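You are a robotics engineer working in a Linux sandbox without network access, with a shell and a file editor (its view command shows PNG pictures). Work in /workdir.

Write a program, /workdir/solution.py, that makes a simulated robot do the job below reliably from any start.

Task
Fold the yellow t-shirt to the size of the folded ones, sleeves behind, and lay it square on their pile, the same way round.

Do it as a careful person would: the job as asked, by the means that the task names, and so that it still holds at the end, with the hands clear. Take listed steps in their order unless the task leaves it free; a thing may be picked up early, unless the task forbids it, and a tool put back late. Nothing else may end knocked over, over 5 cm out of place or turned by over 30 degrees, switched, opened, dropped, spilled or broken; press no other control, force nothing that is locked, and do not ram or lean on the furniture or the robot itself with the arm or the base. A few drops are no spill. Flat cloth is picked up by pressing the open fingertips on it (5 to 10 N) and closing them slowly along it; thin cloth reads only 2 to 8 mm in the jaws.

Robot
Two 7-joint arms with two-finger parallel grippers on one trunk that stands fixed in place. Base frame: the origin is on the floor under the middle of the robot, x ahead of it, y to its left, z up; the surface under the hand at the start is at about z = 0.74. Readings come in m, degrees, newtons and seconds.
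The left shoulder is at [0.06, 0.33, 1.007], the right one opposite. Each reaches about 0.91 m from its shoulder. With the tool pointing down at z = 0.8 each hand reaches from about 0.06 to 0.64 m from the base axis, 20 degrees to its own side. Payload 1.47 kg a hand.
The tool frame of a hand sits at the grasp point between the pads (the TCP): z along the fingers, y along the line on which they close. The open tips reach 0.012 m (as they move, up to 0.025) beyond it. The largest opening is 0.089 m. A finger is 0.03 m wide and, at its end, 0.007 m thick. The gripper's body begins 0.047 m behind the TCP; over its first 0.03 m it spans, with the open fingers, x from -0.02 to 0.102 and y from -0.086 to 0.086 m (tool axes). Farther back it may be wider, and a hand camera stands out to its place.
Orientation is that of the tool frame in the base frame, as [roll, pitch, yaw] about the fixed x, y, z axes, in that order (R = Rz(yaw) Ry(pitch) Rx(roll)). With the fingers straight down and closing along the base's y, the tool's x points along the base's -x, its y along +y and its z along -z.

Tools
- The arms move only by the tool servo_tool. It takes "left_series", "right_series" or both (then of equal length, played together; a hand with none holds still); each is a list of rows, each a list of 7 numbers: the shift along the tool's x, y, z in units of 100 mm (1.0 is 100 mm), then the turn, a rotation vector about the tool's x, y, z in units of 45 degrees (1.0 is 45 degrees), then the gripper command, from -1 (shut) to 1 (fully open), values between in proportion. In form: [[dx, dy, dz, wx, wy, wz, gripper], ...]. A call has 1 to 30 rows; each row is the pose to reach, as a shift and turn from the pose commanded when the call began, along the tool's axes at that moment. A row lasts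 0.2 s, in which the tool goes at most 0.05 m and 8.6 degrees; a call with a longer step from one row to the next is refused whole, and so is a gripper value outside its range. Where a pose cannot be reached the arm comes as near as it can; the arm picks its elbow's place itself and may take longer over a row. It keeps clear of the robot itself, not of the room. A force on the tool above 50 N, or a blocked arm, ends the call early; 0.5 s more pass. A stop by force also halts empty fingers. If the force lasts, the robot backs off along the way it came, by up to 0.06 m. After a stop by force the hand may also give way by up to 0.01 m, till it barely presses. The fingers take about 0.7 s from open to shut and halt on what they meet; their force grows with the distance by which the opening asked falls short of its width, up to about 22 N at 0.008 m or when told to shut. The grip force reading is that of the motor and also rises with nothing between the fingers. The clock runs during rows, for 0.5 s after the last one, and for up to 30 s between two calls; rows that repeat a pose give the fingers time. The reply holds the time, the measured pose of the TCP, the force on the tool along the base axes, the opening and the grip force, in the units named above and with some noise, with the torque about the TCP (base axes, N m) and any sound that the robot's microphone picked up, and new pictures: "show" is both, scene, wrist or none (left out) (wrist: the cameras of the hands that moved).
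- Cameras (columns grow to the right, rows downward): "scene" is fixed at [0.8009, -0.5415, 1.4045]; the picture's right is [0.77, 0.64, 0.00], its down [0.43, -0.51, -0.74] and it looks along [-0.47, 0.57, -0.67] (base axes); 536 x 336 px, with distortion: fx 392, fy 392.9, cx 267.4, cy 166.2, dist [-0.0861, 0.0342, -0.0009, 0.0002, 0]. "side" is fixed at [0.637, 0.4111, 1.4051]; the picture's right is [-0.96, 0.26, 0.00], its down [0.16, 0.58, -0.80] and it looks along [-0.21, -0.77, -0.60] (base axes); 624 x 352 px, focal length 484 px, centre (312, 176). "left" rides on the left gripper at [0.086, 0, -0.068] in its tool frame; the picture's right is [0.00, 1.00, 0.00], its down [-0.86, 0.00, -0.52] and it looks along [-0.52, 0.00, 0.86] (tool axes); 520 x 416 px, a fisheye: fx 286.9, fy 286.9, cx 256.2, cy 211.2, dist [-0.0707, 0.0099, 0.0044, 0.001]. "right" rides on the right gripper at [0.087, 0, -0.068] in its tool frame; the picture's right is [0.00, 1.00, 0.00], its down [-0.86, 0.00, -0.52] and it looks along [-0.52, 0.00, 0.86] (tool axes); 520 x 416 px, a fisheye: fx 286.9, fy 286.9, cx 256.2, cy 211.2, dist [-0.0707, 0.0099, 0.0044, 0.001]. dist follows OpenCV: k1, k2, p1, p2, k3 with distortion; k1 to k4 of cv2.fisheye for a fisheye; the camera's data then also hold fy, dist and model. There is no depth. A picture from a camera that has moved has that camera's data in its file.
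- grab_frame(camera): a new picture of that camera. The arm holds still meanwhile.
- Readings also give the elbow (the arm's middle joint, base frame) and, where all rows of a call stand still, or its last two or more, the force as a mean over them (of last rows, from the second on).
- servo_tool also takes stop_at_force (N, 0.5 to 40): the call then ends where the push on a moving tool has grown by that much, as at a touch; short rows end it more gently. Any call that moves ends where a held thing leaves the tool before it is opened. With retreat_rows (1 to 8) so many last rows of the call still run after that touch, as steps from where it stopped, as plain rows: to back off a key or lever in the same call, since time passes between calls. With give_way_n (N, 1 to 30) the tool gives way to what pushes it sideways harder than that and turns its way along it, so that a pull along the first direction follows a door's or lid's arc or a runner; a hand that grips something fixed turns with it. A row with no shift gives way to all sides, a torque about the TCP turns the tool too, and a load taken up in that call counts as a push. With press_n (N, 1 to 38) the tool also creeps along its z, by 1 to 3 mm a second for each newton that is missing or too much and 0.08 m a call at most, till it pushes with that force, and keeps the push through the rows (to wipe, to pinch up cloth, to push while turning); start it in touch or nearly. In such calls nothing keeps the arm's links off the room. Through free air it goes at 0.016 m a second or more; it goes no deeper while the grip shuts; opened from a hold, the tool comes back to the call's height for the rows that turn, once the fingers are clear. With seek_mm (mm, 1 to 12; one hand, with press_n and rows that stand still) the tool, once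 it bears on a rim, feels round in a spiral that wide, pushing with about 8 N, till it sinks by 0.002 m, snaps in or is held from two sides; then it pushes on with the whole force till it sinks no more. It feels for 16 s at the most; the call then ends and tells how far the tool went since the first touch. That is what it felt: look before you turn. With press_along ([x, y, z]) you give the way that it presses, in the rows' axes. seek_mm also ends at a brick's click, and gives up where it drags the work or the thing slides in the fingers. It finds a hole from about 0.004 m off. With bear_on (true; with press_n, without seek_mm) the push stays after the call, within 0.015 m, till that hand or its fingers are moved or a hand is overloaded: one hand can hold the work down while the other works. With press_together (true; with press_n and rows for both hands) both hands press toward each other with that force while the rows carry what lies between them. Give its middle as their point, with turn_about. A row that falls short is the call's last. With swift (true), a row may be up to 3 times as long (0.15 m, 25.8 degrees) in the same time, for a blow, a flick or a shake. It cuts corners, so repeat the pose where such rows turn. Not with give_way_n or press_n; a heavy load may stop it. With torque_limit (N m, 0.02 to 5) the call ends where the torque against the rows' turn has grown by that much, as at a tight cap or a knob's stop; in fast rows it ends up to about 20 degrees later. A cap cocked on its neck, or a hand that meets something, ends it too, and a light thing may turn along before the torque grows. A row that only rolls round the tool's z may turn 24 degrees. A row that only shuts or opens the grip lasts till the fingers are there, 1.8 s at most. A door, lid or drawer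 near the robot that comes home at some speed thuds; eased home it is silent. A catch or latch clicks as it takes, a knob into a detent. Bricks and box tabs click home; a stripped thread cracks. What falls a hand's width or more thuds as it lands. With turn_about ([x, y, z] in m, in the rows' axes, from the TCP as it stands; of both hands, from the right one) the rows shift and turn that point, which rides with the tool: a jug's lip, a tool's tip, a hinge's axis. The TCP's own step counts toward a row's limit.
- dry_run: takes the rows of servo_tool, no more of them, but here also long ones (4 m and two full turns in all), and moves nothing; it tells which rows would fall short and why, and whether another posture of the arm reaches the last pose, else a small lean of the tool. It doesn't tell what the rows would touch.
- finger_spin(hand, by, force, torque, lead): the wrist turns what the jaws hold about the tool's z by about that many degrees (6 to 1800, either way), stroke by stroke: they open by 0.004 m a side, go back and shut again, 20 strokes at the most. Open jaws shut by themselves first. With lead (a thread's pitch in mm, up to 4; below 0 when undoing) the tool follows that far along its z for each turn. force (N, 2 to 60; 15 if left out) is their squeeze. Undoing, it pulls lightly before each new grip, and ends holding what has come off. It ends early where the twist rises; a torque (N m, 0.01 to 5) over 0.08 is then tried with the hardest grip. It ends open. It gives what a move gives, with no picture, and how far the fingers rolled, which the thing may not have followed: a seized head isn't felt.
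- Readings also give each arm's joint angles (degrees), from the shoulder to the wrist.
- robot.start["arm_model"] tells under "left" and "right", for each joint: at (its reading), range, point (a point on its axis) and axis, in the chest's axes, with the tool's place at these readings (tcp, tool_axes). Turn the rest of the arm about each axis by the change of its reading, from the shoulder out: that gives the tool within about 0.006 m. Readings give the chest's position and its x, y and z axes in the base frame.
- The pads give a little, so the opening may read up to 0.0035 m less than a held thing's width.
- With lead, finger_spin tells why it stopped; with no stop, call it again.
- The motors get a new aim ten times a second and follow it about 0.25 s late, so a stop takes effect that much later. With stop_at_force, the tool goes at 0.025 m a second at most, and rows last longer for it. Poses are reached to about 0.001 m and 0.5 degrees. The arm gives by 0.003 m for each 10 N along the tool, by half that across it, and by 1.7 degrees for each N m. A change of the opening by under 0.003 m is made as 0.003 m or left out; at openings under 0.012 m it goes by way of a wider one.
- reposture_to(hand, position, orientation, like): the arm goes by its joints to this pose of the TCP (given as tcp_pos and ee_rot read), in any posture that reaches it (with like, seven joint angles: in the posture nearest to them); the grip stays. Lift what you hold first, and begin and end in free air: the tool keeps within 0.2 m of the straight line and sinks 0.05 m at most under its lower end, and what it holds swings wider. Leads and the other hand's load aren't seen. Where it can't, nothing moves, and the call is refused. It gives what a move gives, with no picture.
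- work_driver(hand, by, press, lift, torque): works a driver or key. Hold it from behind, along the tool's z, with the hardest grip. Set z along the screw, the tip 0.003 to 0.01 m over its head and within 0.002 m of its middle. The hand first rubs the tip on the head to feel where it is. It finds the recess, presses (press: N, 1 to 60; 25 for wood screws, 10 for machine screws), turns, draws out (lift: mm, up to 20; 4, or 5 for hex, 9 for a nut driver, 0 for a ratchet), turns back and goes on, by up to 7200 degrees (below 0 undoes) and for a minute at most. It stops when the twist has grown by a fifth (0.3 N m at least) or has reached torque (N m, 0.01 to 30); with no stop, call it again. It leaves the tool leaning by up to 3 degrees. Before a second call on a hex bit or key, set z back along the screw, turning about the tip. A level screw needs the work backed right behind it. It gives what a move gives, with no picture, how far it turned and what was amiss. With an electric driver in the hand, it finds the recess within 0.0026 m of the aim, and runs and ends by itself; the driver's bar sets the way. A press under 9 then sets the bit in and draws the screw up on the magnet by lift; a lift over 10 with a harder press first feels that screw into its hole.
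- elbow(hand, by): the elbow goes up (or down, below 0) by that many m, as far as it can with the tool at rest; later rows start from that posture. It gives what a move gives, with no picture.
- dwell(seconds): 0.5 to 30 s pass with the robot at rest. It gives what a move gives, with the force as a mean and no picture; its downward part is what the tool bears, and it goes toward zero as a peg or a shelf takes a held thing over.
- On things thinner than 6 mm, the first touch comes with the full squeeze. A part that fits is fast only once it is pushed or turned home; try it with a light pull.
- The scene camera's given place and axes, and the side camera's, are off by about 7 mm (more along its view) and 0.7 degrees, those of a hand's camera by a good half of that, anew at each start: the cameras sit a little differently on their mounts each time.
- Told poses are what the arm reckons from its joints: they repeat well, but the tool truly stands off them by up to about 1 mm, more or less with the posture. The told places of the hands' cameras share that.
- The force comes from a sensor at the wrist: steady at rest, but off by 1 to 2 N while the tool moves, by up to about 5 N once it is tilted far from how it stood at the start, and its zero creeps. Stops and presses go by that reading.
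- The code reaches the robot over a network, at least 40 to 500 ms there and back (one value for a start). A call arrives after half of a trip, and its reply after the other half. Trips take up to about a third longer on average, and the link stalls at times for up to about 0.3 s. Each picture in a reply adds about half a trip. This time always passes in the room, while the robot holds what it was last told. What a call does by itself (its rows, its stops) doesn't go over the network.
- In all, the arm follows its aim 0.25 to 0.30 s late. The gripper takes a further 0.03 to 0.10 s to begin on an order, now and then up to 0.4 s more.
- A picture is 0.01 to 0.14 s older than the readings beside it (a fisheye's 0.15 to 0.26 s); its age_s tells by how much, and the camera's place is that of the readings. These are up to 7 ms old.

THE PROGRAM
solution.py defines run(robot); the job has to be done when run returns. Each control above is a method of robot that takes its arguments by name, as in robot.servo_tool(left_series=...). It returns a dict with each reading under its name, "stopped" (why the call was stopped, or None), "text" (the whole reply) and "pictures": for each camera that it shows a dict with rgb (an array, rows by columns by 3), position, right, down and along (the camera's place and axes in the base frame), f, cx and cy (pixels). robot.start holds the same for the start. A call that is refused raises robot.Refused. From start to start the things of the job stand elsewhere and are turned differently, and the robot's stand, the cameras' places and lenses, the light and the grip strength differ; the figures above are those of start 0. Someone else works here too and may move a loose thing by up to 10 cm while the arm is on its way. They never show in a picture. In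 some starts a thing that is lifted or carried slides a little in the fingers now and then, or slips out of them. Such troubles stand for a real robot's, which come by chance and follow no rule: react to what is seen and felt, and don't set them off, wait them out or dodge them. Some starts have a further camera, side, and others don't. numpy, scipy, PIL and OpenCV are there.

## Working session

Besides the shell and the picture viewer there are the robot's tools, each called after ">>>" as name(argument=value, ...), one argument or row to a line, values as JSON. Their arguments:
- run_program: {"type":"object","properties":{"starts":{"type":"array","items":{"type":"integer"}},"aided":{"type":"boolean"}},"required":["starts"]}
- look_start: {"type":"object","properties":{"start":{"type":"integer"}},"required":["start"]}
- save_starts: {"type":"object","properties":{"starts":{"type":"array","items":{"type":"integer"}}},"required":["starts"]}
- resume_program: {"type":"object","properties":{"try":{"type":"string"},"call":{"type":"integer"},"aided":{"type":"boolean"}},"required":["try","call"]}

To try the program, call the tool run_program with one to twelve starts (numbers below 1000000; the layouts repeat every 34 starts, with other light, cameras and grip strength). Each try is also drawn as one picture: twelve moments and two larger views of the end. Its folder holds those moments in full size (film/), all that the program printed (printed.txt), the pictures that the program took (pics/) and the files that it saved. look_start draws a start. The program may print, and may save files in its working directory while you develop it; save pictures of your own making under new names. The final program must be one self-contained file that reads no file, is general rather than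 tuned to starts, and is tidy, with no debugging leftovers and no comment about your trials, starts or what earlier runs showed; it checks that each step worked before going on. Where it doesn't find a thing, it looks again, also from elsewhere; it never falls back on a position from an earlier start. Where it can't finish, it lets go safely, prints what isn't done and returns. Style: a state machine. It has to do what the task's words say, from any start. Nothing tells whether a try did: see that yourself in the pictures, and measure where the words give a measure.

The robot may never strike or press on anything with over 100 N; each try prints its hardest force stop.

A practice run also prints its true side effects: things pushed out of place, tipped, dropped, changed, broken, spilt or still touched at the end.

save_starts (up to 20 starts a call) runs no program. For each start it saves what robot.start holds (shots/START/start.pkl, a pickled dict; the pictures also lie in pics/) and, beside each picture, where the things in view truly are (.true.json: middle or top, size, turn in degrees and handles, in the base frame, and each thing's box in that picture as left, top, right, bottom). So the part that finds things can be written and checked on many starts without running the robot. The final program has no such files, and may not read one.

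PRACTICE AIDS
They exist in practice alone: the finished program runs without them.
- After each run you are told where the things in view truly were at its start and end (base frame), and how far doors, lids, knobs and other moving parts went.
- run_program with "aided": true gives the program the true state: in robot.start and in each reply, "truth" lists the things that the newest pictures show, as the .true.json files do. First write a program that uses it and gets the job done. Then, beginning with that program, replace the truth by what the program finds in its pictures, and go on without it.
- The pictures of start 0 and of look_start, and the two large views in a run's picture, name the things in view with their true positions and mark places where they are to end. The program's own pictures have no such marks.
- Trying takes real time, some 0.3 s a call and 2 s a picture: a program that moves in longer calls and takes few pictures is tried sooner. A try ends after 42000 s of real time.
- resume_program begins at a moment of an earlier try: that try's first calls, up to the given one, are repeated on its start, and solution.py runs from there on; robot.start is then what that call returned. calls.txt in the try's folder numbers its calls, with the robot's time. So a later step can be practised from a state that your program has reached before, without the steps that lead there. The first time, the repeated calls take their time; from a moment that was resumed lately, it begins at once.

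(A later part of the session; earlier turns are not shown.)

```bash
cd /workdir && sed -n 330,650p job.py
```

```text
                break
        else:
            raise OutOfReach("the arms cannot take the shirt up by these corners")
        print("lay", name, place.origin.round(3), place.angle, travel, {h: round(yaws[h]) for h in HANDS})
        self.take_up(pinches)
        self.shirt_at = place.place([0.2, 0])
        hands.go(joined(raised, hold(yaws, travel, HANG, gap)))
        wider = (hold(yaws, travel, HANG, g) for g in np.arange(gap + 0.02, 0.56, 0.02))
        wider = list(itertools.takewhile(lambda station: all(station.values()), wider))
        if wider:
            hands.move(joined(*wider), 0.021, stop_at_force=2.0, show="both")
        hands.expect_hold(HANDS)
        gap = np.linalg.norm(hands.pose["left"].tip - hands.pose["right"].tip) - P["relax"]
        print("taut", name, round(gap + P["relax"], 3))
        place = place_for(gap)
        self.shirt_at = place.place([0.2, 0])
        hands.go(joined(*laying(yaws, travel, gap)), 0.04)
        self.lays[-1], self.holds = name, [hands.pose[h].tip[:2] for h in HANDS]
        self.front_up = None if name == "corners" else front_up != turns_over
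        hands.let_go({h: SIDE[h] * line if pinches[h][0].inward @ across[h] > 0.8 else -place.u for h in HANDS}, 0.03)

    def lay_by_corners(self, name, corners, travels, drag):
        """Lays the shirt down towards the robot from two jutting corners, the left hand's first."""
        self.hang_and_lay(name, {h: [corner_grip(*corner)] for h, corner in zip(HANDS, corners)},
                          {h: corner[1] for h, corner in zip(HANDS, corners)}, self.place_to_spread, travels, drag)

    def lay_from_hem(self, name, side, place, travels):
        """Lays the shirt down from the corners of its hem, the left hand on that side of it."""
        grips = {h: end_grips(self.cloth, self.hem, side * SIDE[h], 0.012, 0.026, (0, 25, 50), tilt=4) for h in HANDS}
        self.hang_and_lay(name, grips, {h: -side * SIDE[h] * self.hem.v for h in HANDS},
                          lambda _: Frame(place.place([0.015, 0]), place.angle), travels)

    def left_side(self):
        """The side of the shirt for the left hand, and whether it ends face down that way; it does not where that would cross the arms."""
        side = 1 if self.front_up else -1
        return (side, True) if side * self.hem.v[1] > -0.3 else (-side, False)

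    def arc(self, hand, grip, pose, crease, drop, lean):
        """The way of a pinch in an arc over a crease (a frame on it, with `u` the way of the fold).
        It ends low, mirrored and leaning back towards the crease."""
        way, radius = crease.u, max(0.02, -crease.local(grip.spot)[0])
        turn = 2 * wrap(crease.angle - heading(grip.inward))
        poses = []
        for angle in np.linspace(0, np.pi, 9)[1:]:
            share = (1 - np.cos(angle)) / 2
            height = drop * angle / np.pi + 0.75 * radius * abs(np.sin(angle)) ** 0.8
            tilt = pose.lean - way * share * (pose.lean @ way + lean)
            poses.append(reaching(hand, at(grip.spot + way * 2 * radius * share, TABLE + height), pose.yaw + turn * share, tilt))
        return poses

    def fold(self, choices, crease, drop):
        """Folds over the crease with the best of these choices of pinches that the arms can follow; each comes with its drawback."""
        hands = self.hands
        for (_, pinches), lean in itertools.product(sorted(choices, key=lambda choice: choice[0])[:30], (22, 0)):
            arcs = {h: self.arc(h, grip, pose, crease, drop, lean) for h, (grip, pose) in pinches.items()}
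            if hands.can(pinches, {h: arc + leaving(h, arc[-1], crease.u, 0.025)[2:] for h, arc in arcs.items()}):
                break
        else:
            raise OutOfReach("the arms cannot make this fold")
        print("fold", lean, "".join(h[0] + ("n" if len(pinches) == 1 or g.spot[0] < np.mean([q.spot[0] for q, _ in pinches.values()]) else "f") for h, (g, _) in pinches.items()))
        self.take_up(pinches)
        hands.go(arcs, 0.04)
        hands.let_go(dict.fromkeys(pinches, crease.u), 0.025)

    def put_on_pile(self, grips, length, depth):
        """Lifts the packet by its fold, lets it down beyond the pile's collar end and draws it back over the pile.
        Where the hands do not reach that far, they swing it out."""
        hands, pile, top = self.hands, self.pile, self.pile_height
        free, end, wanted = length - depth, 0.7 * depth - self.pile_size[0] / 2, self.pile_size[0] / 2 + P["beyond"]
        high = free + P["above"]

        def hold(pinches, u, height, lean):
            span = pinches["left"][0].spot - pinches["right"][0].spot
            turn = wrap(heading(pile.v) - heading(span))
            return {h: reaching(h, at(pile.place([u, SIDE[h] * np.linalg.norm(span) / 2]), top + height), pose.yaw + turn,
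                                pile.u * lean - SIDE[h] * pile.v * 10) for h, (_, pose) in pinches.items()}

        def drawn_back(station, back, height):
            return {h: reaching(h, at(pose.tip[:2] - pile.u * back, top + height), pose.yaw, pose.lean * (1 - 2.6 * back)) for h, pose in station.items()}

        for (_, pinches), lean in itertools.product(sorted(self.pairs(grips, 10), key=lambda pair: pair[0])[:6], (P["end_lean"], 5)):
            far = next((u for u in np.arange(wanted, end, -0.005) if all(hold(pinches, u, high, lean).values())), end)
            lift = [{h: reaching(h, at(grip.spot + grip.inward * u, z), pose.yaw, pose.lean) for h, (grip, pose) in pinches.items()}
                    for u, z in ((0.005, TABLE + 0.04), (0.05, TABLE + 0.13), (0.1, top + high + 0.02))]
            outermost, swing = hold(pinches, far, high, lean), far < wanted - 0.035
            if not all(outermost.values()):
                continue
            if swing:
                lift.append(drawn_back(outermost, 0.24, high))
                out = [drawn_back(outermost, back, height) for back, height in ((0.12, high), (0, high - 0.01), (0.005, 0.12), (0.03, 0.055))]
            else:
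                lift.append(outermost)
                out = [hold(pinches, far, free - 0.045, lean), hold(pinches, (far + end) / 2, 0.4 * free, lean)]
            back = [hold(pinches, end + 0.02, 0.025, lean), hold(pinches, end, 0.012, lean)]
            if hands.can(pinches, {h: way + leaving(h, way[-1], -pile.u, 0.04)[2:] for h, way in joined(*lift, *out, *back).items()}):
                break
        else:
            raise OutOfReach("the arms cannot carry the packet to the pile")
        print("carry", round(far, 3), swing, lean, out[1]["right"].lean.round(), back[-1]["right"].lean.round())
        self.take_up(pinches)
        hands.go(joined(*lift), 0.035, hold=2, show="both")
        hands.expect_hold(HANDS)
        self.shirt_at = pile.origin
        if "trials" in P:
            P["trials"](self, lambda *a: hold(pinches, *a), drawn_back, far, free, end, lift[-1])
        hands.go(joined(*out, *back), [0.145 if swing else 0.03] * len(out) + [0.03] * len(back), 25, swift=True, show="both")
        hands.let_go(dict.fromkeys(HANDS, -pile.u), 0.04)

    def drawing_out(self, hand):
        """The way on which one hand lays the hanging shirt down at its full length."""
        place = self.place_to_draw_out(hand)
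        tips = [at(place.place([u, 0]), TABLE + height) for u, height in ((0.54, 0.52), (0.27, 0.24), (0.0, 0.015))]
        return [reaching(hand, tip, middle_yaw(hand, tip)) for tip in tips]

    def lower(self):
        """Lays down, drawn out lengthwise, whatever still hangs from a hand, and clears the hands."""
        hands = self.hands
        held = [h for h in hands.holding() if hands.pose[h].p[2] > TABLE + 0.12]
        if len(held) == 1:
            hand, other = held[0], HANDS[held[0] == "left"]
            way = self.drawing_out(hand)
            if hands.move({other: parked(other).but(width=hands.pose[other].width)}) and hands.move({hand: way}):
                self.lays[-1], self.holds = "one corner", [way[-1].tip[:2]]
                self.shirt_at = way[1].tip[:2]
        elif held:
            hands.move({h: reaching(h, at(hands.pose[h].tip, TABLE + 0.1), hands.pose[h].yaw) or hands.pose[h] for h in held})
        hands.clear()

    # -- states

    def survey(self):
        """Finds the table, the shirt and the pile."""
        self.hands.unwind(HANDS)
        pictures = self.look_round()
        self.shirt_at, pile_at = find_on_table(pictures)
        if self.shirt_at is None or pile_at is None:
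            raise Trouble("the shirt or the pile is not in view")
        self.find_pile(pile_at)
        self.table = Table(pictures, self.pile, self.pile_size)
        print("edge", self.table.edge)
        return "assess"

    def assess(self):
        """Tells from the way the shirt lies what it needs next. The more often a lay has been tried, the less is asked of it."""
        cloth, last, hem_lays = self.find_shirt(), self.lays[-1], self.lays.count("hem")
        self.body, fit = fit_flat_shirt(cloth, self.table.edge)
        if fit > 0.8 or self.front_up is None:
            self.front_up = cloth.shows_print
        self.hem, length = find_hem(cloth)
        print("assess fit", round(fit, 2), self.body.origin.round(3), round(self.body.angle), "print", cloth.shows_print, self.front_up, "len", round(length, 3), "hem", self.hem and (self.hem.origin.round(3), round(self.hem.angle)), "area", round(cloth.area, 4))
        if fit > max(0.8, 0.92 - 0.04 * hem_lays) and not self.front_up and self.body.u[0] < -0.85:
            return "fold_side"
        if not self.hem and last in ("turn", "hem"):
            across = normal(self.holds[0] - self.holds[1])
            self.hem = Frame(np.mean(self.holds, axis=0), heading(across * np.sign(across @ (cloth.centre - self.holds[0]))))
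        if not self.hem or cloth.area < 0.07:
            return "draw_out" if last and cloth.area < 0.06 and cloth.length < 0.42 else "spread"
        self.sleeves = find_sleeves(cloth, self.hem, self.holds)
        partly_hidden = length < 0.275 - 0.03 * self.lays.count("sleeves") and last != "turn"
        if self.sleeves and (partly_hidden or last == "hem" and hem_lays % 2 == 0):
            return "lay_by_sleeves"
        return "lay_by_hem" if self.left_side()[1] else "turn"

    def overhang(self, tip):
        """How far a place lies from the last hold, or from the line through the last two."""
        if len(self.holds) == 2:
            return abs(normal(unit(self.holds[0] - self.holds[1])) @ (tip - self.holds[0]))
        return np.linalg.norm(tip - (self.holds[0] if self.holds else self.cloth.centre))

    def spread(self):
        """Opens a heap out by two corners that lie far apart, if possible with the one that hung lowest."""
        def worth(pair):
            return np.linalg.norm(pair[0][0] - pair[1][0]) + 2 * bool(self.holds) * max(self.overhang(tip) for tip, _, _ in pair)

        for pair in sorted(itertools.combinations(self.cloth.corners(), 2), key=worth, reverse=True)[:4]:
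            try:
                self.lay_by_corners("corners", sorted(pair, key=lambda corner: -corner[0][1]), (0.42 + P["drag"], 0.37), P["drag"])
                return "assess"
            except OutOfReach:
                continue
        return "draw_out"

    def draw_out(self):
        """Lets a tight heap fall open from one corner, if possible the one that hung lowest, and lays it down at its full length."""
        choices = [(drawback - 300 * self.overhang(grip.spot), hand, grip, pose) for hand in HANDS
                   for drawback, grip, pose in self.pinches(hand, [corner_grip(*corner) for corner in self.cloth.corners()])]
        for _, hand, grip, pose in sorted(choices, key=lambda choice: choice[0])[:20]:
            raised = reaching(hand, at(grip.spot, TABLE + 0.4), pose.yaw)
            if self.hands.can({hand: (grip, pose)}, {hand: [raised, *self.drawing_out(hand)]}):
                self.take_up({hand: (grip, pose)})
                self.hands.go({hand: raised})
                self.lower()
                return "assess"
        raise Unfinished("no corner of the shirt is within reach")

    def lay_by_sleeves(self):
        """Hangs the shirt by its sleeves, which unrolls its hem."""
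        self.lay_by_corners("sleeves", self.sleeves[::-self.left_side()[0]], (0.4, 0.36), 0.05)
        return "assess"

    def turn(self):
        """Lays the shirt down sideways from its hem, so that the hands can change corners."""
        self.lay_from_hem("turn", self.left_side()[0], self.place_to_turn(), (0.3, 0.25, 0.2, 0.15))
        return "assess"

    def lay_by_hem(self):
        """Hangs the shirt by its hem and lays it on its front, collar towards the robot."""
        self.lay_from_hem("hem", self.left_side()[0], self.place_to_fold(), (0.435, 0.41))
        return "assess"

    def flap(self, side, start, end):
        """The grips on what sticks out beyond the pile's width on that side and stretch of the body; none if nothing does."""
        body, half = self.body, self.pile_size[1] / 2
        points = body.local(self.cloth.outline) * [1, side]
        points = points[(start < points[:, 0]) & (points[:, 0] < end)]
        out = points[:, 1].max(initial=0)
        if out < half + 0.018:
            return []
        stations = points[points[:, 1] > max(half, out - 0.025), 0]
        first, shifts = (stations.min() + 0.022, (0.0, 0.025, 0.05)) if start < 0 else (np.median(stations), (0.0,))
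        print("flap", side, round(first, 3), round(out, 3))
        return [edge_grip(self.cloth, body.place([first + shift, side * out]), -side * body.v, 0.022, 0.036, tilt=3, drawback=400 * shift)
                for shift in shifts if not shift or first + shift < stations.max()]

    def collar_end(self):
        """How far the shirt reaches along its body; what hangs over the table's edge is not seen at its full length."""
        seen = self.cloth.box(self.body)[1][0]
        return seen if self.body.place([SHIRT_LENGTH, 0])[0] > self.table.edge else max(seen, SHIRT_LENGTH + 0.005)

    def fold_side(self):
        """Folds a side with its sleeve over onto the back, to the pile's width."""
        body, half = self.body, self.pile_size[1] / 2
        low, high = self.find_shirt().box(body)
        print("strip", low.round(3), high.round(3))
        if not (abs(low[0]) < 0.04 and low[1] < 0.03 - half and high[1] > half - 0.03 and abs(self.collar_end() - SHIRT_LENGTH) < 0.035):
            return "assess"
        for side in (-1, 1):
            sleeve, corner, waist = (self.flap(side, *stretch) for stretch in ((ARMPIT - 0.02, SHIRT_LENGTH), (-0.04, 0.1), (0.1, ARMPIT - 0.02)))
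            if sleeve or corner or waist:
                break
        else:
            return "fold_hem"
        hem_end, collar_end = (body.place([u, side * (half - inset)]) for u, inset in zip((0, SHIRT_LENGTH), P["side_bias"]))
        crease = Frame(hem_end, heading(collar_end - hem_end) - side * 90)
        if sleeve and corner:
            try:
                self.fold([*self.pairs({"left": sleeve, "right": corner}), *self.pairs({"left": corner, "right": sleeve})], crease, P["side_drop"])
                return "fold_side"
            except OutOfReach:
                pass
        self.fold([(drawback + 100 * np.linalg.norm(pose.p - SHOULDER[h]), {h: (grip, pose)})
                   for h in HANDS for drawback, grip, pose in self.pinches(h, sleeve or corner or waist)], crease, P["side_drop"])
        return "fold_side"

    def fold_hem(self):
        """Folds the hem up to the collar, to the pile's length."""
        body = self.body
        line = self.collar_end() - self.pile_size[0] - 0.003
        grips = {h: end_grips(self.cloth, body, -SIDE[h], P["hem_inset"], P["hem_depth"], (0, 15, 30), tilt=4) for h in HANDS}
        low, high = self.cloth.box(body)
        hem = np.mean([body.local(grips[h][0].spot) for h in HANDS], axis=0)
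        shoulders = np.array([2 * line - hem[0], (low[1] + high[1]) / 2])
        self.fold(self.pairs(grips, 10), Frame(body.place((hem + shoulders) / 2), body.angle + heading(shoulders - hem)), 0.022)
        self.shirt_at = body.place([line + self.pile_size[0] / 2, 0])
        return "carry"

    def carry(self):
        """Takes the packet by its fold and lays it on the pile, which brings its front up."""
        self.find_pile(self.pile.origin)
        low, high = self.find_shirt(0.35, TABLE + 0.012).box(self.body)
        size = np.array([self.collar_end(), high[1]]) - low
        print("packet", size.round(3), low.round(3), high.round(3))
        if np.abs(size - self.pile_size).max() > P.pop("reject", 0.04):
            return "draw_out"
        fold, depth = Frame(self.body.place([low[0], (low[1] + high[1]) / 2]), self.body.angle), P["carry_depth"]
        self.put_on_pile({h: end_grips(self.cloth, fold, -SIDE[h], 0.022, depth, [0], tilt=P["carry_tilt"]) for h in HANDS}, size[0], depth)
        return "check"

    def check(self):
        """Measures the shirt against the pile."""
        cloth = self.find_shirt(0.33, self.pile_height + 0.015)
        low, high = cloth.box(self.pile)
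        print("result", (low + self.pile_size / 2).round(3), (high - self.pile_size / 2).round(3), cloth.shows_print and (round(wrap(fit_folded(cloth)[0].angle - self.pile.angle), 1), fit_folded(cloth)[1].round(3)))
        self.hands.travel({}, show="both")
        return None


TRIES = {"survey": 3, "assess": 30, "spread": 8, "draw_out": 6, "lay_by_sleeves": 6, "turn": 6, "lay_by_hem": 8,
         "fold_side": 20, "fold_hem": 5, "carry": 5, "check": 5}
OUT_OF_REACH = {"lay_by_sleeves": "spread", "turn": "spread", "lay_by_hem": "spread", "fold_side": "draw_out", "fold_hem": "draw_out",
                "carry": "draw_out"}
AFTER_TROUBLE = {"survey": "survey", "fold_side": "fold_side", "fold_hem": "fold_side", "carry": "carry", "check": "check"}


def run(robot):
    job, state, visits = Job(robot), "survey", dict.fromkeys(TRIES, 0)
    try:
        while state:
            visits[state] += 1
            if visits[state] > TRIES[state]:
                raise Unfinished(f"the step {state} did not work")
            print("STATE", state)
            try:
                state = getattr(job, state)()
            except OutOfReach as trouble:
                print(f"TROUBLE {state}: {trouble}")
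                state = OUT_OF_REACH[state]
            except (Trouble, robot.Refused) as trouble:
                print(f"TROUBLE {state}: {trouble}")
                job.lower()
                state = AFTER_TROUBLE.get(state, "assess")
    except Unfinished as reason:
        job.lower()
        print(f"The shirt is not folded on the pile: {reason}.")
```

```bash
cd /workdir; cat dev.py; cat tools/drv.py; cat tools/trials.py; cat tools/brief.sh; cat tools/mockall.sh
```

```text
"development helpers: logging wrapper and truth access"
import time,os,json,builtins,numpy as np
def print(*a,**k):
    with open("log.txt","a") as o: builtins.print(*a,file=o)
class TimeUp(Exception):pass
class Logged:
    def __init__(s,robot,limit=1e9):
        s.limit=limit
        s.r=robot;s.start=robot.start;s.Refused=robot.Refused;s.t0=time.time();s.n=0;s.truth={};s.eat(robot.start)
    def eat(s,r):
        for t in r.get('truth') or []: s.truth[t['name']]=t
    @property
    def shirt(s): return s.truth['yellow t-shirt']
    def __getattr__(s,name):
        def call(**k):
            if time.time()-s.t0>s.limit: raise TimeUp()
            s.n+=1;r=getattr(s.r,name)(**k);s.eat(r)
            if name=='dry_run':
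                if 'every row' not in r['text']: print(f'#{s.n} dry:',r['text'][:330],flush=True)
            elif name=='grab_frame': print(f'#{s.n} pic',k['camera'],flush=True)
            else:
                extra=[l for l in r['text'].split('\n') if not l.startswith(('clock','left_','right_','chest','left joints','right joints','truth'))]
                f=lambda v,d=3:'('+','.join(f'{x:.{d}f}' for x in v)+')'
                print(f"#{s.n} [{r['clock']:.1f}|{time.time()-s.t0:.0f}]",*[f"{h[0]}{f(r[h+'_tcp_pos'])} w{r[h+'_grip_width']*1000:.1f} F{f(r[h+'_contact_force'],1)} j{f(np.array(r[h+'_joint angles'])[[0,2,6]],0)}" for h in('left','right') if h+'_series' in k or name!='servo_tool'],*[e[:200] for e in extra],flush=True)
            if r.get('truth') and r.get('pictures'):
                for t in r['truth']:
                    if t['name'].startswith('yellow'):
                        with open('truth.jsonl','a') as o:o.write(json.dumps({'call':s.n,'clock':r.get('clock'),'cams':list(r['pictures']),**t})+'\n')
            return r
        return call
def start_number():
    return int(os.environ.get('MOCK_START') or os.getcwd().split('start')[-1].split('_')[0])

def drive(run,robot,minutes):
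    import traceback
    try: run(Logged(robot,minutes*60))
    except TimeUp: print('TIME UP')
    except Exception: print(traceback.format_exc())
import sys;sys.path[:0]=['/workdir','/workdir/tools']
import job,dev
from trials import make,observe
V={32:dict(trials=make('A B D G A55 E H C F'.split())),
   33:dict(trials=make('D A55 G B A H E F S'.split()),drag=.05),
   0:dict(trials=make('G F A S D55 B55 E H A55'.split())),
   18:dict(trials=make('S F55 A55 H D G55 B C E55'.split()),drag=.05),
   1:dict(trials=make('A55 D55 G55 B55 F55 E55'.split(),0,(0,25,50))),
   6:dict(drag=.05),14:dict(drag=.05),26:dict(drag=.05),17:dict(drag=.05),23:dict(reject=0)}
def run(robot):
    n=dev.start_number();job.P.update({'trials':observe,**V.get(n,{})});dev.print(V.get(n))
    dev.drive(job.run,robot,125)
"carry experiments with the packet held: logs where hem corners and neck are, relative to the hands"
import numpy as np,job,dev
from core import *
def report(J,name):
    r=J.hands.robot
    if not r.truth: return
    t=r.shirt;f=lambda p:np.r_[J.pile.local(np.array(p[:2]))[0]-u,p[2]-J.pile_height].round(3).tolist()
    u=np.mean([J.pile.local(J.hands.pose[h].tip[:2])[0] for h in HANDS]);hem=sorted(t['own_corners'][:2],key=lambda p:-J.pile.local(np.array(p[:2]))[1])
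    dev.print('note',name,'u',round(u,3),'h',round(J.hands.pose['left'].tip[2]-J.pile_height,3),'lean',[round(float(np.hypot(*J.hands.pose[h].lean))) for h in HANDS],'hemL',f(hem[0]),'hemR',f(hem[1]),'neck',f(t['neck']))
def swings(H):
    return {'A':(.24,[(.12,H),(0,H-.01),(.005,.12),(.03,.055)]),
     'B':(.24,[(.12,H),(0,H),(0,H-.03),(.01,.11),(.03,.055)]),
     'C':(.30,[(.2,H),(.1,H),(0,H-.01),(.005,.12),(.03,.055)]),
     'D':(0,[(.07,H),(.14,H),(.07,H),(0,H-.01),(.005,.12),(.03,.055)]),
     'E':(.05,[(.15,H),(.25,H),(.125,H),(0,H-.01),(.005,.12),(.03,.055)]),
     'F':(.125,[(0,H-.01),(.005,.12),(.03,.055)]),
     'G':(.24,[(.12,H),(0,H-.04),(.02,.055)]),
     'H':(.24,[(.12,H),(0,H-.01),(.06,.12),(.06,.055)]),
     'S':(0,[(0,.18),(0,.14),(.01,.11),(.02,.08),(.03,.055)])}
def make(names,limit=1,hang=()):
    def trials(J,hold,back,far,free,end,start):
        A=J.hands;H=free+.03;far=min(far,limit)
        for lean in hang:
            st=hold(far,H,lean)
            if all(st.values()) and A.move(st,.04,hold=3,show='scene'): report(J,f'hang{lean}')
        for name in names:
            lean=int(name[1:] or 25);o=hold(far,H,lean)
            if not o['right']: o['right']=hold(far,H,25)['right'] or hold(far,H,5)['right']
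            if not all(o.values()): dev.print('note',name,'no pose');continue
            b,rows=swings(H)[name[0]];rows=[back(o,*r) for r in rows];s=back(o,b,H)
            if not all(all(r.values()) for r in rows+[s]): dev.print('note',name,'no rows');continue
            up={h:reaching(h,at(A.pose[h].tip,J.pile_height+H),A.pose[h].yaw,A.pose[h].lean) or s[h] for h in HANDS}
            A.go(joined(up,s),.048,hold=3);A.expect_hold(HANDS)
            t=A.reply['clock'];n=len(A.fill(joined(*rows),.145,25)['left'])
            ok=A.move(joined(*rows),.145,25,swift=True,show='scene')
            report(J,f"{name} rows {n} t {A.reply['clock']-t:.2f} {ok}")
        up={h:reaching(h,at(A.pose[h].tip,J.pile_height+H),A.pose[h].yaw,A.pose[h].lean) or start[h] for h in HANDS}
        A.go(joined(up,start),.04,hold=3,show='both');report(J,'start')
    return trials
def observe(J,*a): report(J,'start')
# brief.sh RUN [starts]: one line per event
r=$1; shift
for d in $(if [ $# = 0 ]; then ls -d /workdir/runs/${r}_start*; else for n in $@; do echo /workdir/runs/${r}_start$n; done; fi); do echo "== ${d##*/} $(head -1 $d/log.txt | tr -d "' " | cut -c1-90)"; grep -E "^(assess|taut|TROUBLE|strip|packet|result|TIME|The shirt|Trace|[A-Za-z]*Error|note)" $d/log.txt | sed -e 's/array//g;s/  */ /g;s/\[ /[/g;s/ \]/]/g;s/0\./\./g;s/^assess fit/A/;s/ print / /;s/hem .*area/a/' | cut -c1-125 | tr '\n' '|'; echo; done
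cd /workdir; python3 tools/mock.py ${@:-$(seq 0 33)} | tr '\n' ';'; echo; grep -E "===|TROUBLE|^lay|^carry|not folded|^fold|Error|File" /tmp/mock/log.txt | sed -e "s/'left'/L/;s/'right'/R/;s/\.0,/,/g;s/\.0\]/]/g;s/[(){}]//g;s/, /,/g" | sed -E "s/\[-?0\.[0-9]+,-?[0-9.]+\],?//g;s/-0([],])/0\1/g" | tr '\n' ' ' | sed 's/=== /\n/g' | cut -c1-420
```

```bash
cd /workdir && cat tools/mock.py; cat tools/seq.py; cat tools/zoom.py; cat tools/dryall.py; cat tools/geo.py; ls runs; ls runs/011_start0 
```

```text
"kinematic mock with a scripted, drawn cloth: checks row limits, reach, wrist range and the code paths"
import sys,os,pickle,json,numpy as np,runpy,cv2
sys.path.insert(0,'/workdir')
from scipy.spatial.transform import Rotation as Rot
import core,vision
from vision import Frame,SHIRT,along_outline,project,HANDS
SH=pickle.load(open('/workdir/tools/shapes.pkl','rb'))
EDGE={n:e for e,l in {.37:(0,6,9,19,24,27),.32:(2,4,12,13,26,28,32,33),.27:(5,7,10,16,23,25,29,30),.22:(1,3,8,11,14,15,17,18,20,21,22,31)}.items() for n in l}
rect=lambda a,b,c,d:np.array([[a,c],[b,c],[b,d],[a,d]])
circ=lambda c,r:np.array(c)+r*np.array([core.direction(a) for a in range(0,360,20)])
YEL,RED,TEAL,WOOD,DARK=(200,160,45),(205,70,50),(70,120,115),(165,135,108),(150,118,30)
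class Refused(Exception):pass
class Mock:
    Refused=Refused
    def __init__(s,n):
        s.start=pickle.load(open(f'/workdir/shots/{n%34}/start.pkl','rb'));T={}
        for c in s.start['pictures']:
            for t in json.load(open(f'/workdir/shots/{n%34}/pics/000_{c}.true.json'))['things']:T[t['name']]=t
        s.T=T;s.t=0;s.edge=EDGE[n%34];s.k=0
        for h in HANDS: s.start['pictures'][h]['rgb']=np.full((416,520,3),128,np.uint8)
        s.p={h:np.array(s.start[h+'_tcp_pos']) for h in HANDS};s.R={h:Rot.from_euler('xyz',s.start[h+'_ee_rot'],degrees=True).as_matrix() for h in HANDS}
        s.w={h:0.0888 for h in HANDS};s.yaw={h:0. for h in HANDS}
        sh=T['yellow t-shirt'];c=np.array(sh['centre'][:2]);s.fr=Frame(c,core.heading(np.array(sh['neck'][:2])-c));s.stage='heap';s.shape=SH['heap']
        t=T['folded teal t-shirt'];s.pile=Frame(t['centre'][:2],t['yaw']+90);s.stop=T.get('caddy stopper',{'centre':[0,-.7]})['centre'][1]
        s.grab={};s.top=None;s.rolled=int(os.environ.get('MOCK_ROLLED',n%2))
    def tip(s,h): return s.p[h]+s.R[h][:,2]*core.tip_length(s.w[h])
    def released(s,hs):
        tips=[s.tip(h)[:2] for h in hs]
        if len(hs)==2 and s.top is not None:
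            mid=(tips[0]+tips[1])/2;f=Frame(mid,core.heading(tips[0]-tips[1])-90)
            if f.u@(s.top-mid)<0: f=Frame(mid,f.angle+180)
            if s.stage=='heap': s.fr,s.stage,s.shape=f,'s1',SH['s1']
            elif np.linalg.norm(tips[0]-tips[1])>.38: s.fr,s.stage,s.shape=Frame(f.place([.35,0]),f.angle+180),'turned',np.array([[0,.156],[.25,.156],[.27,.19],[.35,.235],[.36,0],[.35,-.235],[.27,-.19],[.25,-.156],[0,-.156]])
            elif f.u[0]>-.7: s.fr,s.stage,s.shape=Frame(f.place([-.015,0]),f.angle),'turned',np.array([[0,.156],[.2,.15],[.25,.18],[.31,.1],[.31,-.1],[.25,-.18],[.2,-.15],[0,-.156]])
            else: s.fr,s.stage,s.shape=Frame(f.place([-.015,0]),f.angle),'flat',along_outline(SHIRT,.005)
        elif s.stage in('flat','side'):
            vs=[s.fr.local(s.grab[h])[1] for h in hs]
            if min(vs)*max(vs)<0: s.stage='packet';s.shape=rect(.21,.432,-.092,.092)
            else: v=vs[0];s.stage='side';m=(s.shape[:,1]*np.sign(v)>.092);s.shape[m,1]=np.sign(v)*.092
        elif s.top is not None: s.fr=Frame(tips[0],core.heading(s.top-tips[0]));s.stage='heap';s.shape=np.array([[0,0],[.2,.07],[.4,.06],[.5,0],[.35,-.06],[.15,-.05]])
        else: s.stage='placed';s.fr=s.pile;s.shape=rect(-.11,.11,-.092,.092)
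        s.grab={};s.top=None
    def pic(s,c):
        if c not in HANDS: return s.start['pictures'][c]
        R=s.R[c];sn,cs=np.sin(np.radians(31.2)),np.cos(np.radians(31.2))
        p={**s.start['pictures'][c],'position':s.p[c]+R@core.CAMERA_AT,'right':R[:,1],'down':R@[-cs,0,-sn],'along':R@[-sn,0,cs]}
        im=np.full((416,520,3),60,np.uint8);e=s.edge
        def draw(xy,z,col):
            q=along_outline(xy,.004);u,v=project(p,np.c_[q,np.full(len(q),z)]);cv2.fillPoly(im,[np.int32(np.c_[u,v]*16)],col,cv2.LINE_AA,4)
        for y in np.arange(-1,.5,.1): draw(rect(e,e+.7,y,y+.11),.74,WOOD)
        draw(rect(e+.42,e+.6,-1,s.stop+.205),.74,(200,200,210));draw(rect(e+.08,e+.3,-1,s.stop+.02),.74,(90,120,100))
        for z in(.745,.76,.78,.802): draw(s.pile.place(rect(-.108,.108,-.09,.09)),z,TEAL if z>.8 else (60,70,110))
        draw(s.pile.place(circ((-.05,0),.03)),.802,RED)
        z=.817 if s.stage=='placed' else .745
        draw(s.fr.place(np.array([[-.01,.14],[.04,.2],[.12,.19],[.1,.14],[.2,.1],[.41,.09],[.37,-.13],[.06,-.11],[.04,-.15],[-.01,-.15]]) if s.stage=='s1' and s.rolled else s.shape),z,YEL)
        if s.stage=='s1': draw(s.fr.place(circ((.07,.02),.02)),z,RED);draw(s.fr.place(np.array([[.392,.08],[.389,.08],[.352,-.12],[.355,-.12]]) if s.rolled else Frame(*SH['hem']).place(rect(.016,.019,-.14,.14))),z,DARK)
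        if s.stage=='turned': draw(s.fr.place(rect(.016,.019,-.15,.15)),z,DARK)
        if s.stage=='placed': draw(s.fr.place(circ((-.05,0),.03)),z,RED)
        p['rgb']=im;s.k+=1
        if os.environ.get('MOCK_PICS'): cv2.imwrite(f'/tmp/mock/{s.k:03d}.png',im[...,::-1])
        return p
    def rd(s,h,p,R,yaw): return core.Pose.read({h+'_tcp_pos':p,h+'_ee_rot':Rot.from_matrix(R).as_euler('xyz',degrees=True)},h,yaw,0)
    def run(s,k,dry):
        ser={h:k[h+'_series'] for h in HANDS if k.get(h+'_series')}
        n=len(next(iter(ser.values())));assert all(len(v)==n for v in ser.values())
        if not 1<=n<=30: raise Refused('rows')
        m=3 if k.get('swift') else 1
        P={h:[(s.p[h],s.R[h])]+[(s.p[h]+s.R[h]@np.array(r[:3])/10,s.R[h]@Rot.from_rotvec(np.array(r[3:6])*45,degrees=True).as_matrix()) for r in v] for h,v in ser.items()}
        for h,v in P.items():
            for a,b in zip(v,v[1:]):
                if not dry and(np.linalg.norm(a[0]-b[0])>0.05*m or np.degrees(Rot.from_matrix(a[1].T@b[1]).magnitude())>8.6*m): raise Refused('step')
        yaw=dict(s.yaw)
        for i in range(1,n+1):
            for h in P:
                q=s.rd(h,*P[h][i],yaw[h]);yaw[h]=q.yaw
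                if not 0.14<core.stretch(h,q)<0.649: return f'{h} hand would fall short: row {i} stretch {core.stretch(h,q):.3f} {q.p}'
                if abs(q.yaw-core.middle_yaw(h,q.p))>185: return f'{h} hand would fall short: row {i} joint 7'
            if not dry:
                rel=[]
                for h in P:
                    w=max(0.006,(ser[h][i-1][6]+1)*0.0444);s.p[h],s.R[h]=P[h][i];s.yaw[h]=yaw[h]
                    if w>.0061 and h in s.grab and s.w[h]<.0061: rel.append(h)
                    if w<.0061<s.w[h]: s.grab[h]=s.tip(h)[:2]
                    s.w[h]=w
                if rel: s.released(rel)
                if s.grab and min(s.p[h][2] for h in s.grab)>1.13: s.top=np.mean([s.p[h][:2] for h in s.grab],axis=0)
                s.t+=0.2
                if k.get('stop_at_force') and np.linalg.norm(s.tip('left')-s.tip('right'))>(.45 if s.stage=='s1' and s.rolled else .28): return 'stopped: the force on the tool changed'
    def force(s,h):
        R=s.R[h];low=s.tip(h)[2]-.013*abs(R[2,0])-(s.w[h]/2+.006)*abs(R[2,1]);floor=.7415
        return [0,0,float(np.clip((floor-low)*3000,0,60))]
    def reply(s,text='',stopped=None,cams=()):
        r={'text':text,'stopped':stopped,'clock':s.t,'pictures':{c:s.pic(c) for c in cams}}
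        for h in HANDS: r.update({h+'_tcp_pos':list(s.p[h].round(4)),h+'_ee_rot':list(Rot.from_matrix(s.R[h]).as_euler('xyz',degrees=True).round(1)),h+'_grip_width':s.w[h],h+'_contact_force':s.force(h),h+'_grasp_force':0,h+'_joint angles':[0]*7})
        return r
    real=None
    def poses(s,k):
        W={}
        for h in HANDS:
            q=s.rd(h,s.p[h],s.R[h],s.yaw[h]);q.width=s.w[h];W[h]=[q]
            for r in k.get(h+'_series') or []:
                q=s.rd(h,s.p[h]+s.R[h]@np.array(r[:3])/10,s.R[h]@Rot.from_rotvec(np.array(r[3:6])*45,degrees=True).as_matrix(),q.yaw);q.width=(r[6]+1)*.0444;W[h].append(q)
        return W
    def ask(s,W):
        A=s.real;paths=A.fill(W,.4,100.)
        return A.robot.dry_run(**{h+'_series':A.rows(h,p[:30]) for h,p in paths.items()})['text']
    def dry_run(s,**k):
        if s.real:
            try: t=s.ask({h:w[1:] for h,w in s.poses(k).items()})
            except s.real.robot.Refused as e: t='REFUSED fall short '+str(e)
            return {'text':t,'stopped':None}
        return {'text':s.run(k,True) or 'every row is in reach','stopped':None}
    def servo_tool(s,**k):
        if s.real and s.t>8 and not k.get('stop_at_force'):
            t=s.ask({h:[w[0]]+w[1::2]+w[-1:] for h,w in s.poses(k).items()})
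            if 'fall short' in t: open('log.txt','a').write('MOVE '+t[:260]+'\n')
        t=s.run(k,False);s.t+=0.7
        return s.reply(t or '',t if t and t.startswith('stopped') else None,[h for h in HANDS if k.get(h+'_series')] if k.get('show') in('wrist','both') else [])
    def grab_frame(s,camera): return s.reply(cams=[camera])
    def reposture_to(s,hand,position,orientation,like=None):
        s.p[hand]=np.array(position);s.R[hand]=Rot.from_euler('xyz',orientation,degrees=True).as_matrix();s.t+=3
        s.yaw[hand]=s.rd(hand,s.p[hand],s.R[hand],core.middle_yaw(hand,position)).yaw;return s.reply()
    def dwell(s,seconds): s.t+=seconds;return s.reply()
if __name__=='__main__':
    os.makedirs('/tmp/mock',exist_ok=True);os.chdir('/tmp/mock');open('log.txt','w')
    for n in sys.argv[1:]:
        os.environ['MOCK_START']=n;open('log.txt','a').write(f'=== start {n}\n');sys.modules.pop('job',None)
        m=Mock(int(n));runpy.run_path(os.environ.get('MOCK_FILE','/workdir/solution.py'))['run'](m);print(n,m.stage,round(m.t))
"seq.py out cols half res RUN start[:from:to] ... : the overhead looks that found the shirt, in order"
import sys;sys.path[:0]=['/workdir/tools']
from vtest import *
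from geo import top
from looks import looks
out,cols,half,res,run=sys.argv[1],int(sys.argv[2]),float(sys.argv[3]),float(sys.argv[4]),sys.argv[5];ims=[];lab=[]
for a in sys.argv[6:]:
    n,*rg=a.split(':');rg=[int(x) if x else None for x in rg] or [None,None]
    found=[]
    for x in looks(f'/workdir/runs/{run}_start{n}'):
        p=pic(x);c=View(p,.744,p['position'][:2]-[.03,0]).shirt()
        if not c or c.cut_off or np.linalg.norm(c.centre-p['position'][:2])>.2: continue
        if found and abs(found[-1][2].area-c.area)<.0012 and np.linalg.norm(found[-1][2].centre-c.centre)<.004: continue
        found.append((x,p,c))
    for x,p,c in found[rg[0]:rg[1]]:
        m=(c.cells.min(0)+c.cells.max(0))/2
        im=top(p,.744,m[0]-half,m[0]+half,m[1]-half,m[1]+half,res)[...,::-1]
        ims.append(np.uint8(np.clip(im*(175/np.median(c.view.read(c.view.rgb[...,0],c.cells))),0,255)));lab.append(f'{n}/{x.split("/")[-1][:5]} {m[0]:.2f},{m[1]:.2f}')
sheet(ims,cols,out,1.0,lab)
"zoom.py out cols half res z RUN.START/pic ... : rectified views centred on the yellow shirt"
import sys;sys.path[:0]=['/workdir/tools']
from vtest import *
from geo import top
out,cols,half,res,z=sys.argv[1],int(sys.argv[2]),*map(float,sys.argv[3:6]);ims=[];lab=[]
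for a in sys.argv[6:]:
    r,k=a.split('/');f=sorted(glob.glob(f'/workdir/runs/{r.replace(".","_start")}/pics/{k}*.png'))
    f=[x for x in f if 'left' in x or 'right' in x]
    best=None
    for x in f:
        p=pic(x);c=View(p,z,p['position'][:2]).shirt()
        if c and (best is None or np.linalg.norm(c.centre-p['position'][:2])<best[0]): best=(np.linalg.norm(c.centre-p['position'][:2]),p,c)
    _,p,c=best;m=(c.cells.min(0)+c.cells.max(0))/2
    im=top(p,z,m[0]-half,m[0]+half,m[1]-half,m[1]+half,res)[...,::-1]
    ims.append(np.uint8(np.clip(im*(175/np.median(View(p,z,m).read(View(p,z,m).rgb[...,0],c.cells))),0,255)));lab.append(a)
sheet(ims,cols,out,1.0,lab)
import sys,os,importlib,traceback;sys.path[:0]=['/workdir','/workdir/tools']
import core,dev,mock
def run(robot):
    k=dev.start_number();A=core.Arms(robot)
    for h in core.HANDS: A.reposture(h,core.parked(h))
    for n in range(k,34,12):
        os.environ['MOCK_START']=str(n);dev.print('=== start',n);sys.modules.pop('job',None)
        import job
        m=mock.Mock(n);m.real=A;dev.drive(job.run,m,20);dev.print('END',m.stage)
import numpy as np,cv2,json,pickle
def project(p,P):
    P=np.asarray(P,float); d=P-np.asarray(p['position'])
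    x=d@np.asarray(p['right']);y=d@np.asarray(p['down']);z=d@np.asarray(p['along'])
    f=p['f'];fy=p.get('fy',f);m=p.get('model')
    if m=='fisheye':
        r=np.hypot(x,y)+1e-12;t=np.arctan2(r,z);k=p['dist'];t2=t*t
        td=t*(1+t2*(k[0]+t2*(k[1]+t2*(k[2]+t2*k[3]))))
        u=x/r*td;v=y/r*td;ok=t<1.25
    else:
        ok=z>0.02;z=np.where(ok,z,1);u=x/z;v=y/z
        ok&=(u*u+v*v<1.2)
        if m=='radial':
            k=p['dist'];r2=u*u+v*v;g=1+r2*(k[0]+r2*(k[1]+r2*k[4]))
            u,v=u*g+2*k[2]*u*v+k[3]*(r2+2*u*u),v*g+k[2]*(r2+2*v*v)+2*k[3]*u*v
    return np.stack([np.where(ok,f*u+p['cx'],-99),np.where(ok,fy*v+p['cy'],-99)],-1)
def top(p,z=0.74,x0=0.15,x1=0.95,y0=-0.75,y1=0.6,res=0.002):
    xs=np.arange(x1,x0,-res);ys=np.arange(y1,y0,-res)
    X,Y=np.meshgrid(xs,ys,indexing='ij')
    uv=project(p,np.stack([X,Y,np.full_like(X,z)],-1)).astype(np.float32)
    return cv2.remap(p['rgb'],uv[...,0],uv[...,1],cv2.INTER_CUBIC)
def load(png):
    p=json.load(open(png[:-4]+'.json'));p['rgb']=cv2.imread(png)[...,::-1].copy();return p
003_start1
004_start1
004_start10
004_start8
005_start0
005_start1
005_start10
005_start14
005_start15
005_start17
005_start20
005_start21
005_start22
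005_start24
005_start3
005_start8
006_start1
006_start11
006_start13
006_start14
006_start15
006_start17
006_start20
006_start22
006_start23
006_start3
006_start31
006_start8
007_start0
007_start1
007_start14
007_start17
007_start20
007_start23
007_start26
007_start27
007_start30
007_start31
007_start33
007_start6
008_start0
008_start1
008_start14
008_start17
008_start20
008_start23
008_start26
008_start27
008_start30
008_start31
008_start33
008_start6
009_start0
009_start1
009_start10
009_start11
009_start2
009_start3
009_start4
009_start5
009_start6
009_start7
009_start8
009_start9
010_start0
010_start1
010_start14
010_start17
010_start18
010_start23
010_start26
010_start27
010_start30
010_start32
010_start33
010_start6
011_start0
011_start1
011_start14
011_start17
011_start18
011_start23
011_start26
011_start27
011_start30
011_start32
011_start33
011_start6
012_start6
013_start27
calls.txt
film
film.png
log.txt
pics
printed.txt
solution.py
truth.jsonl
```

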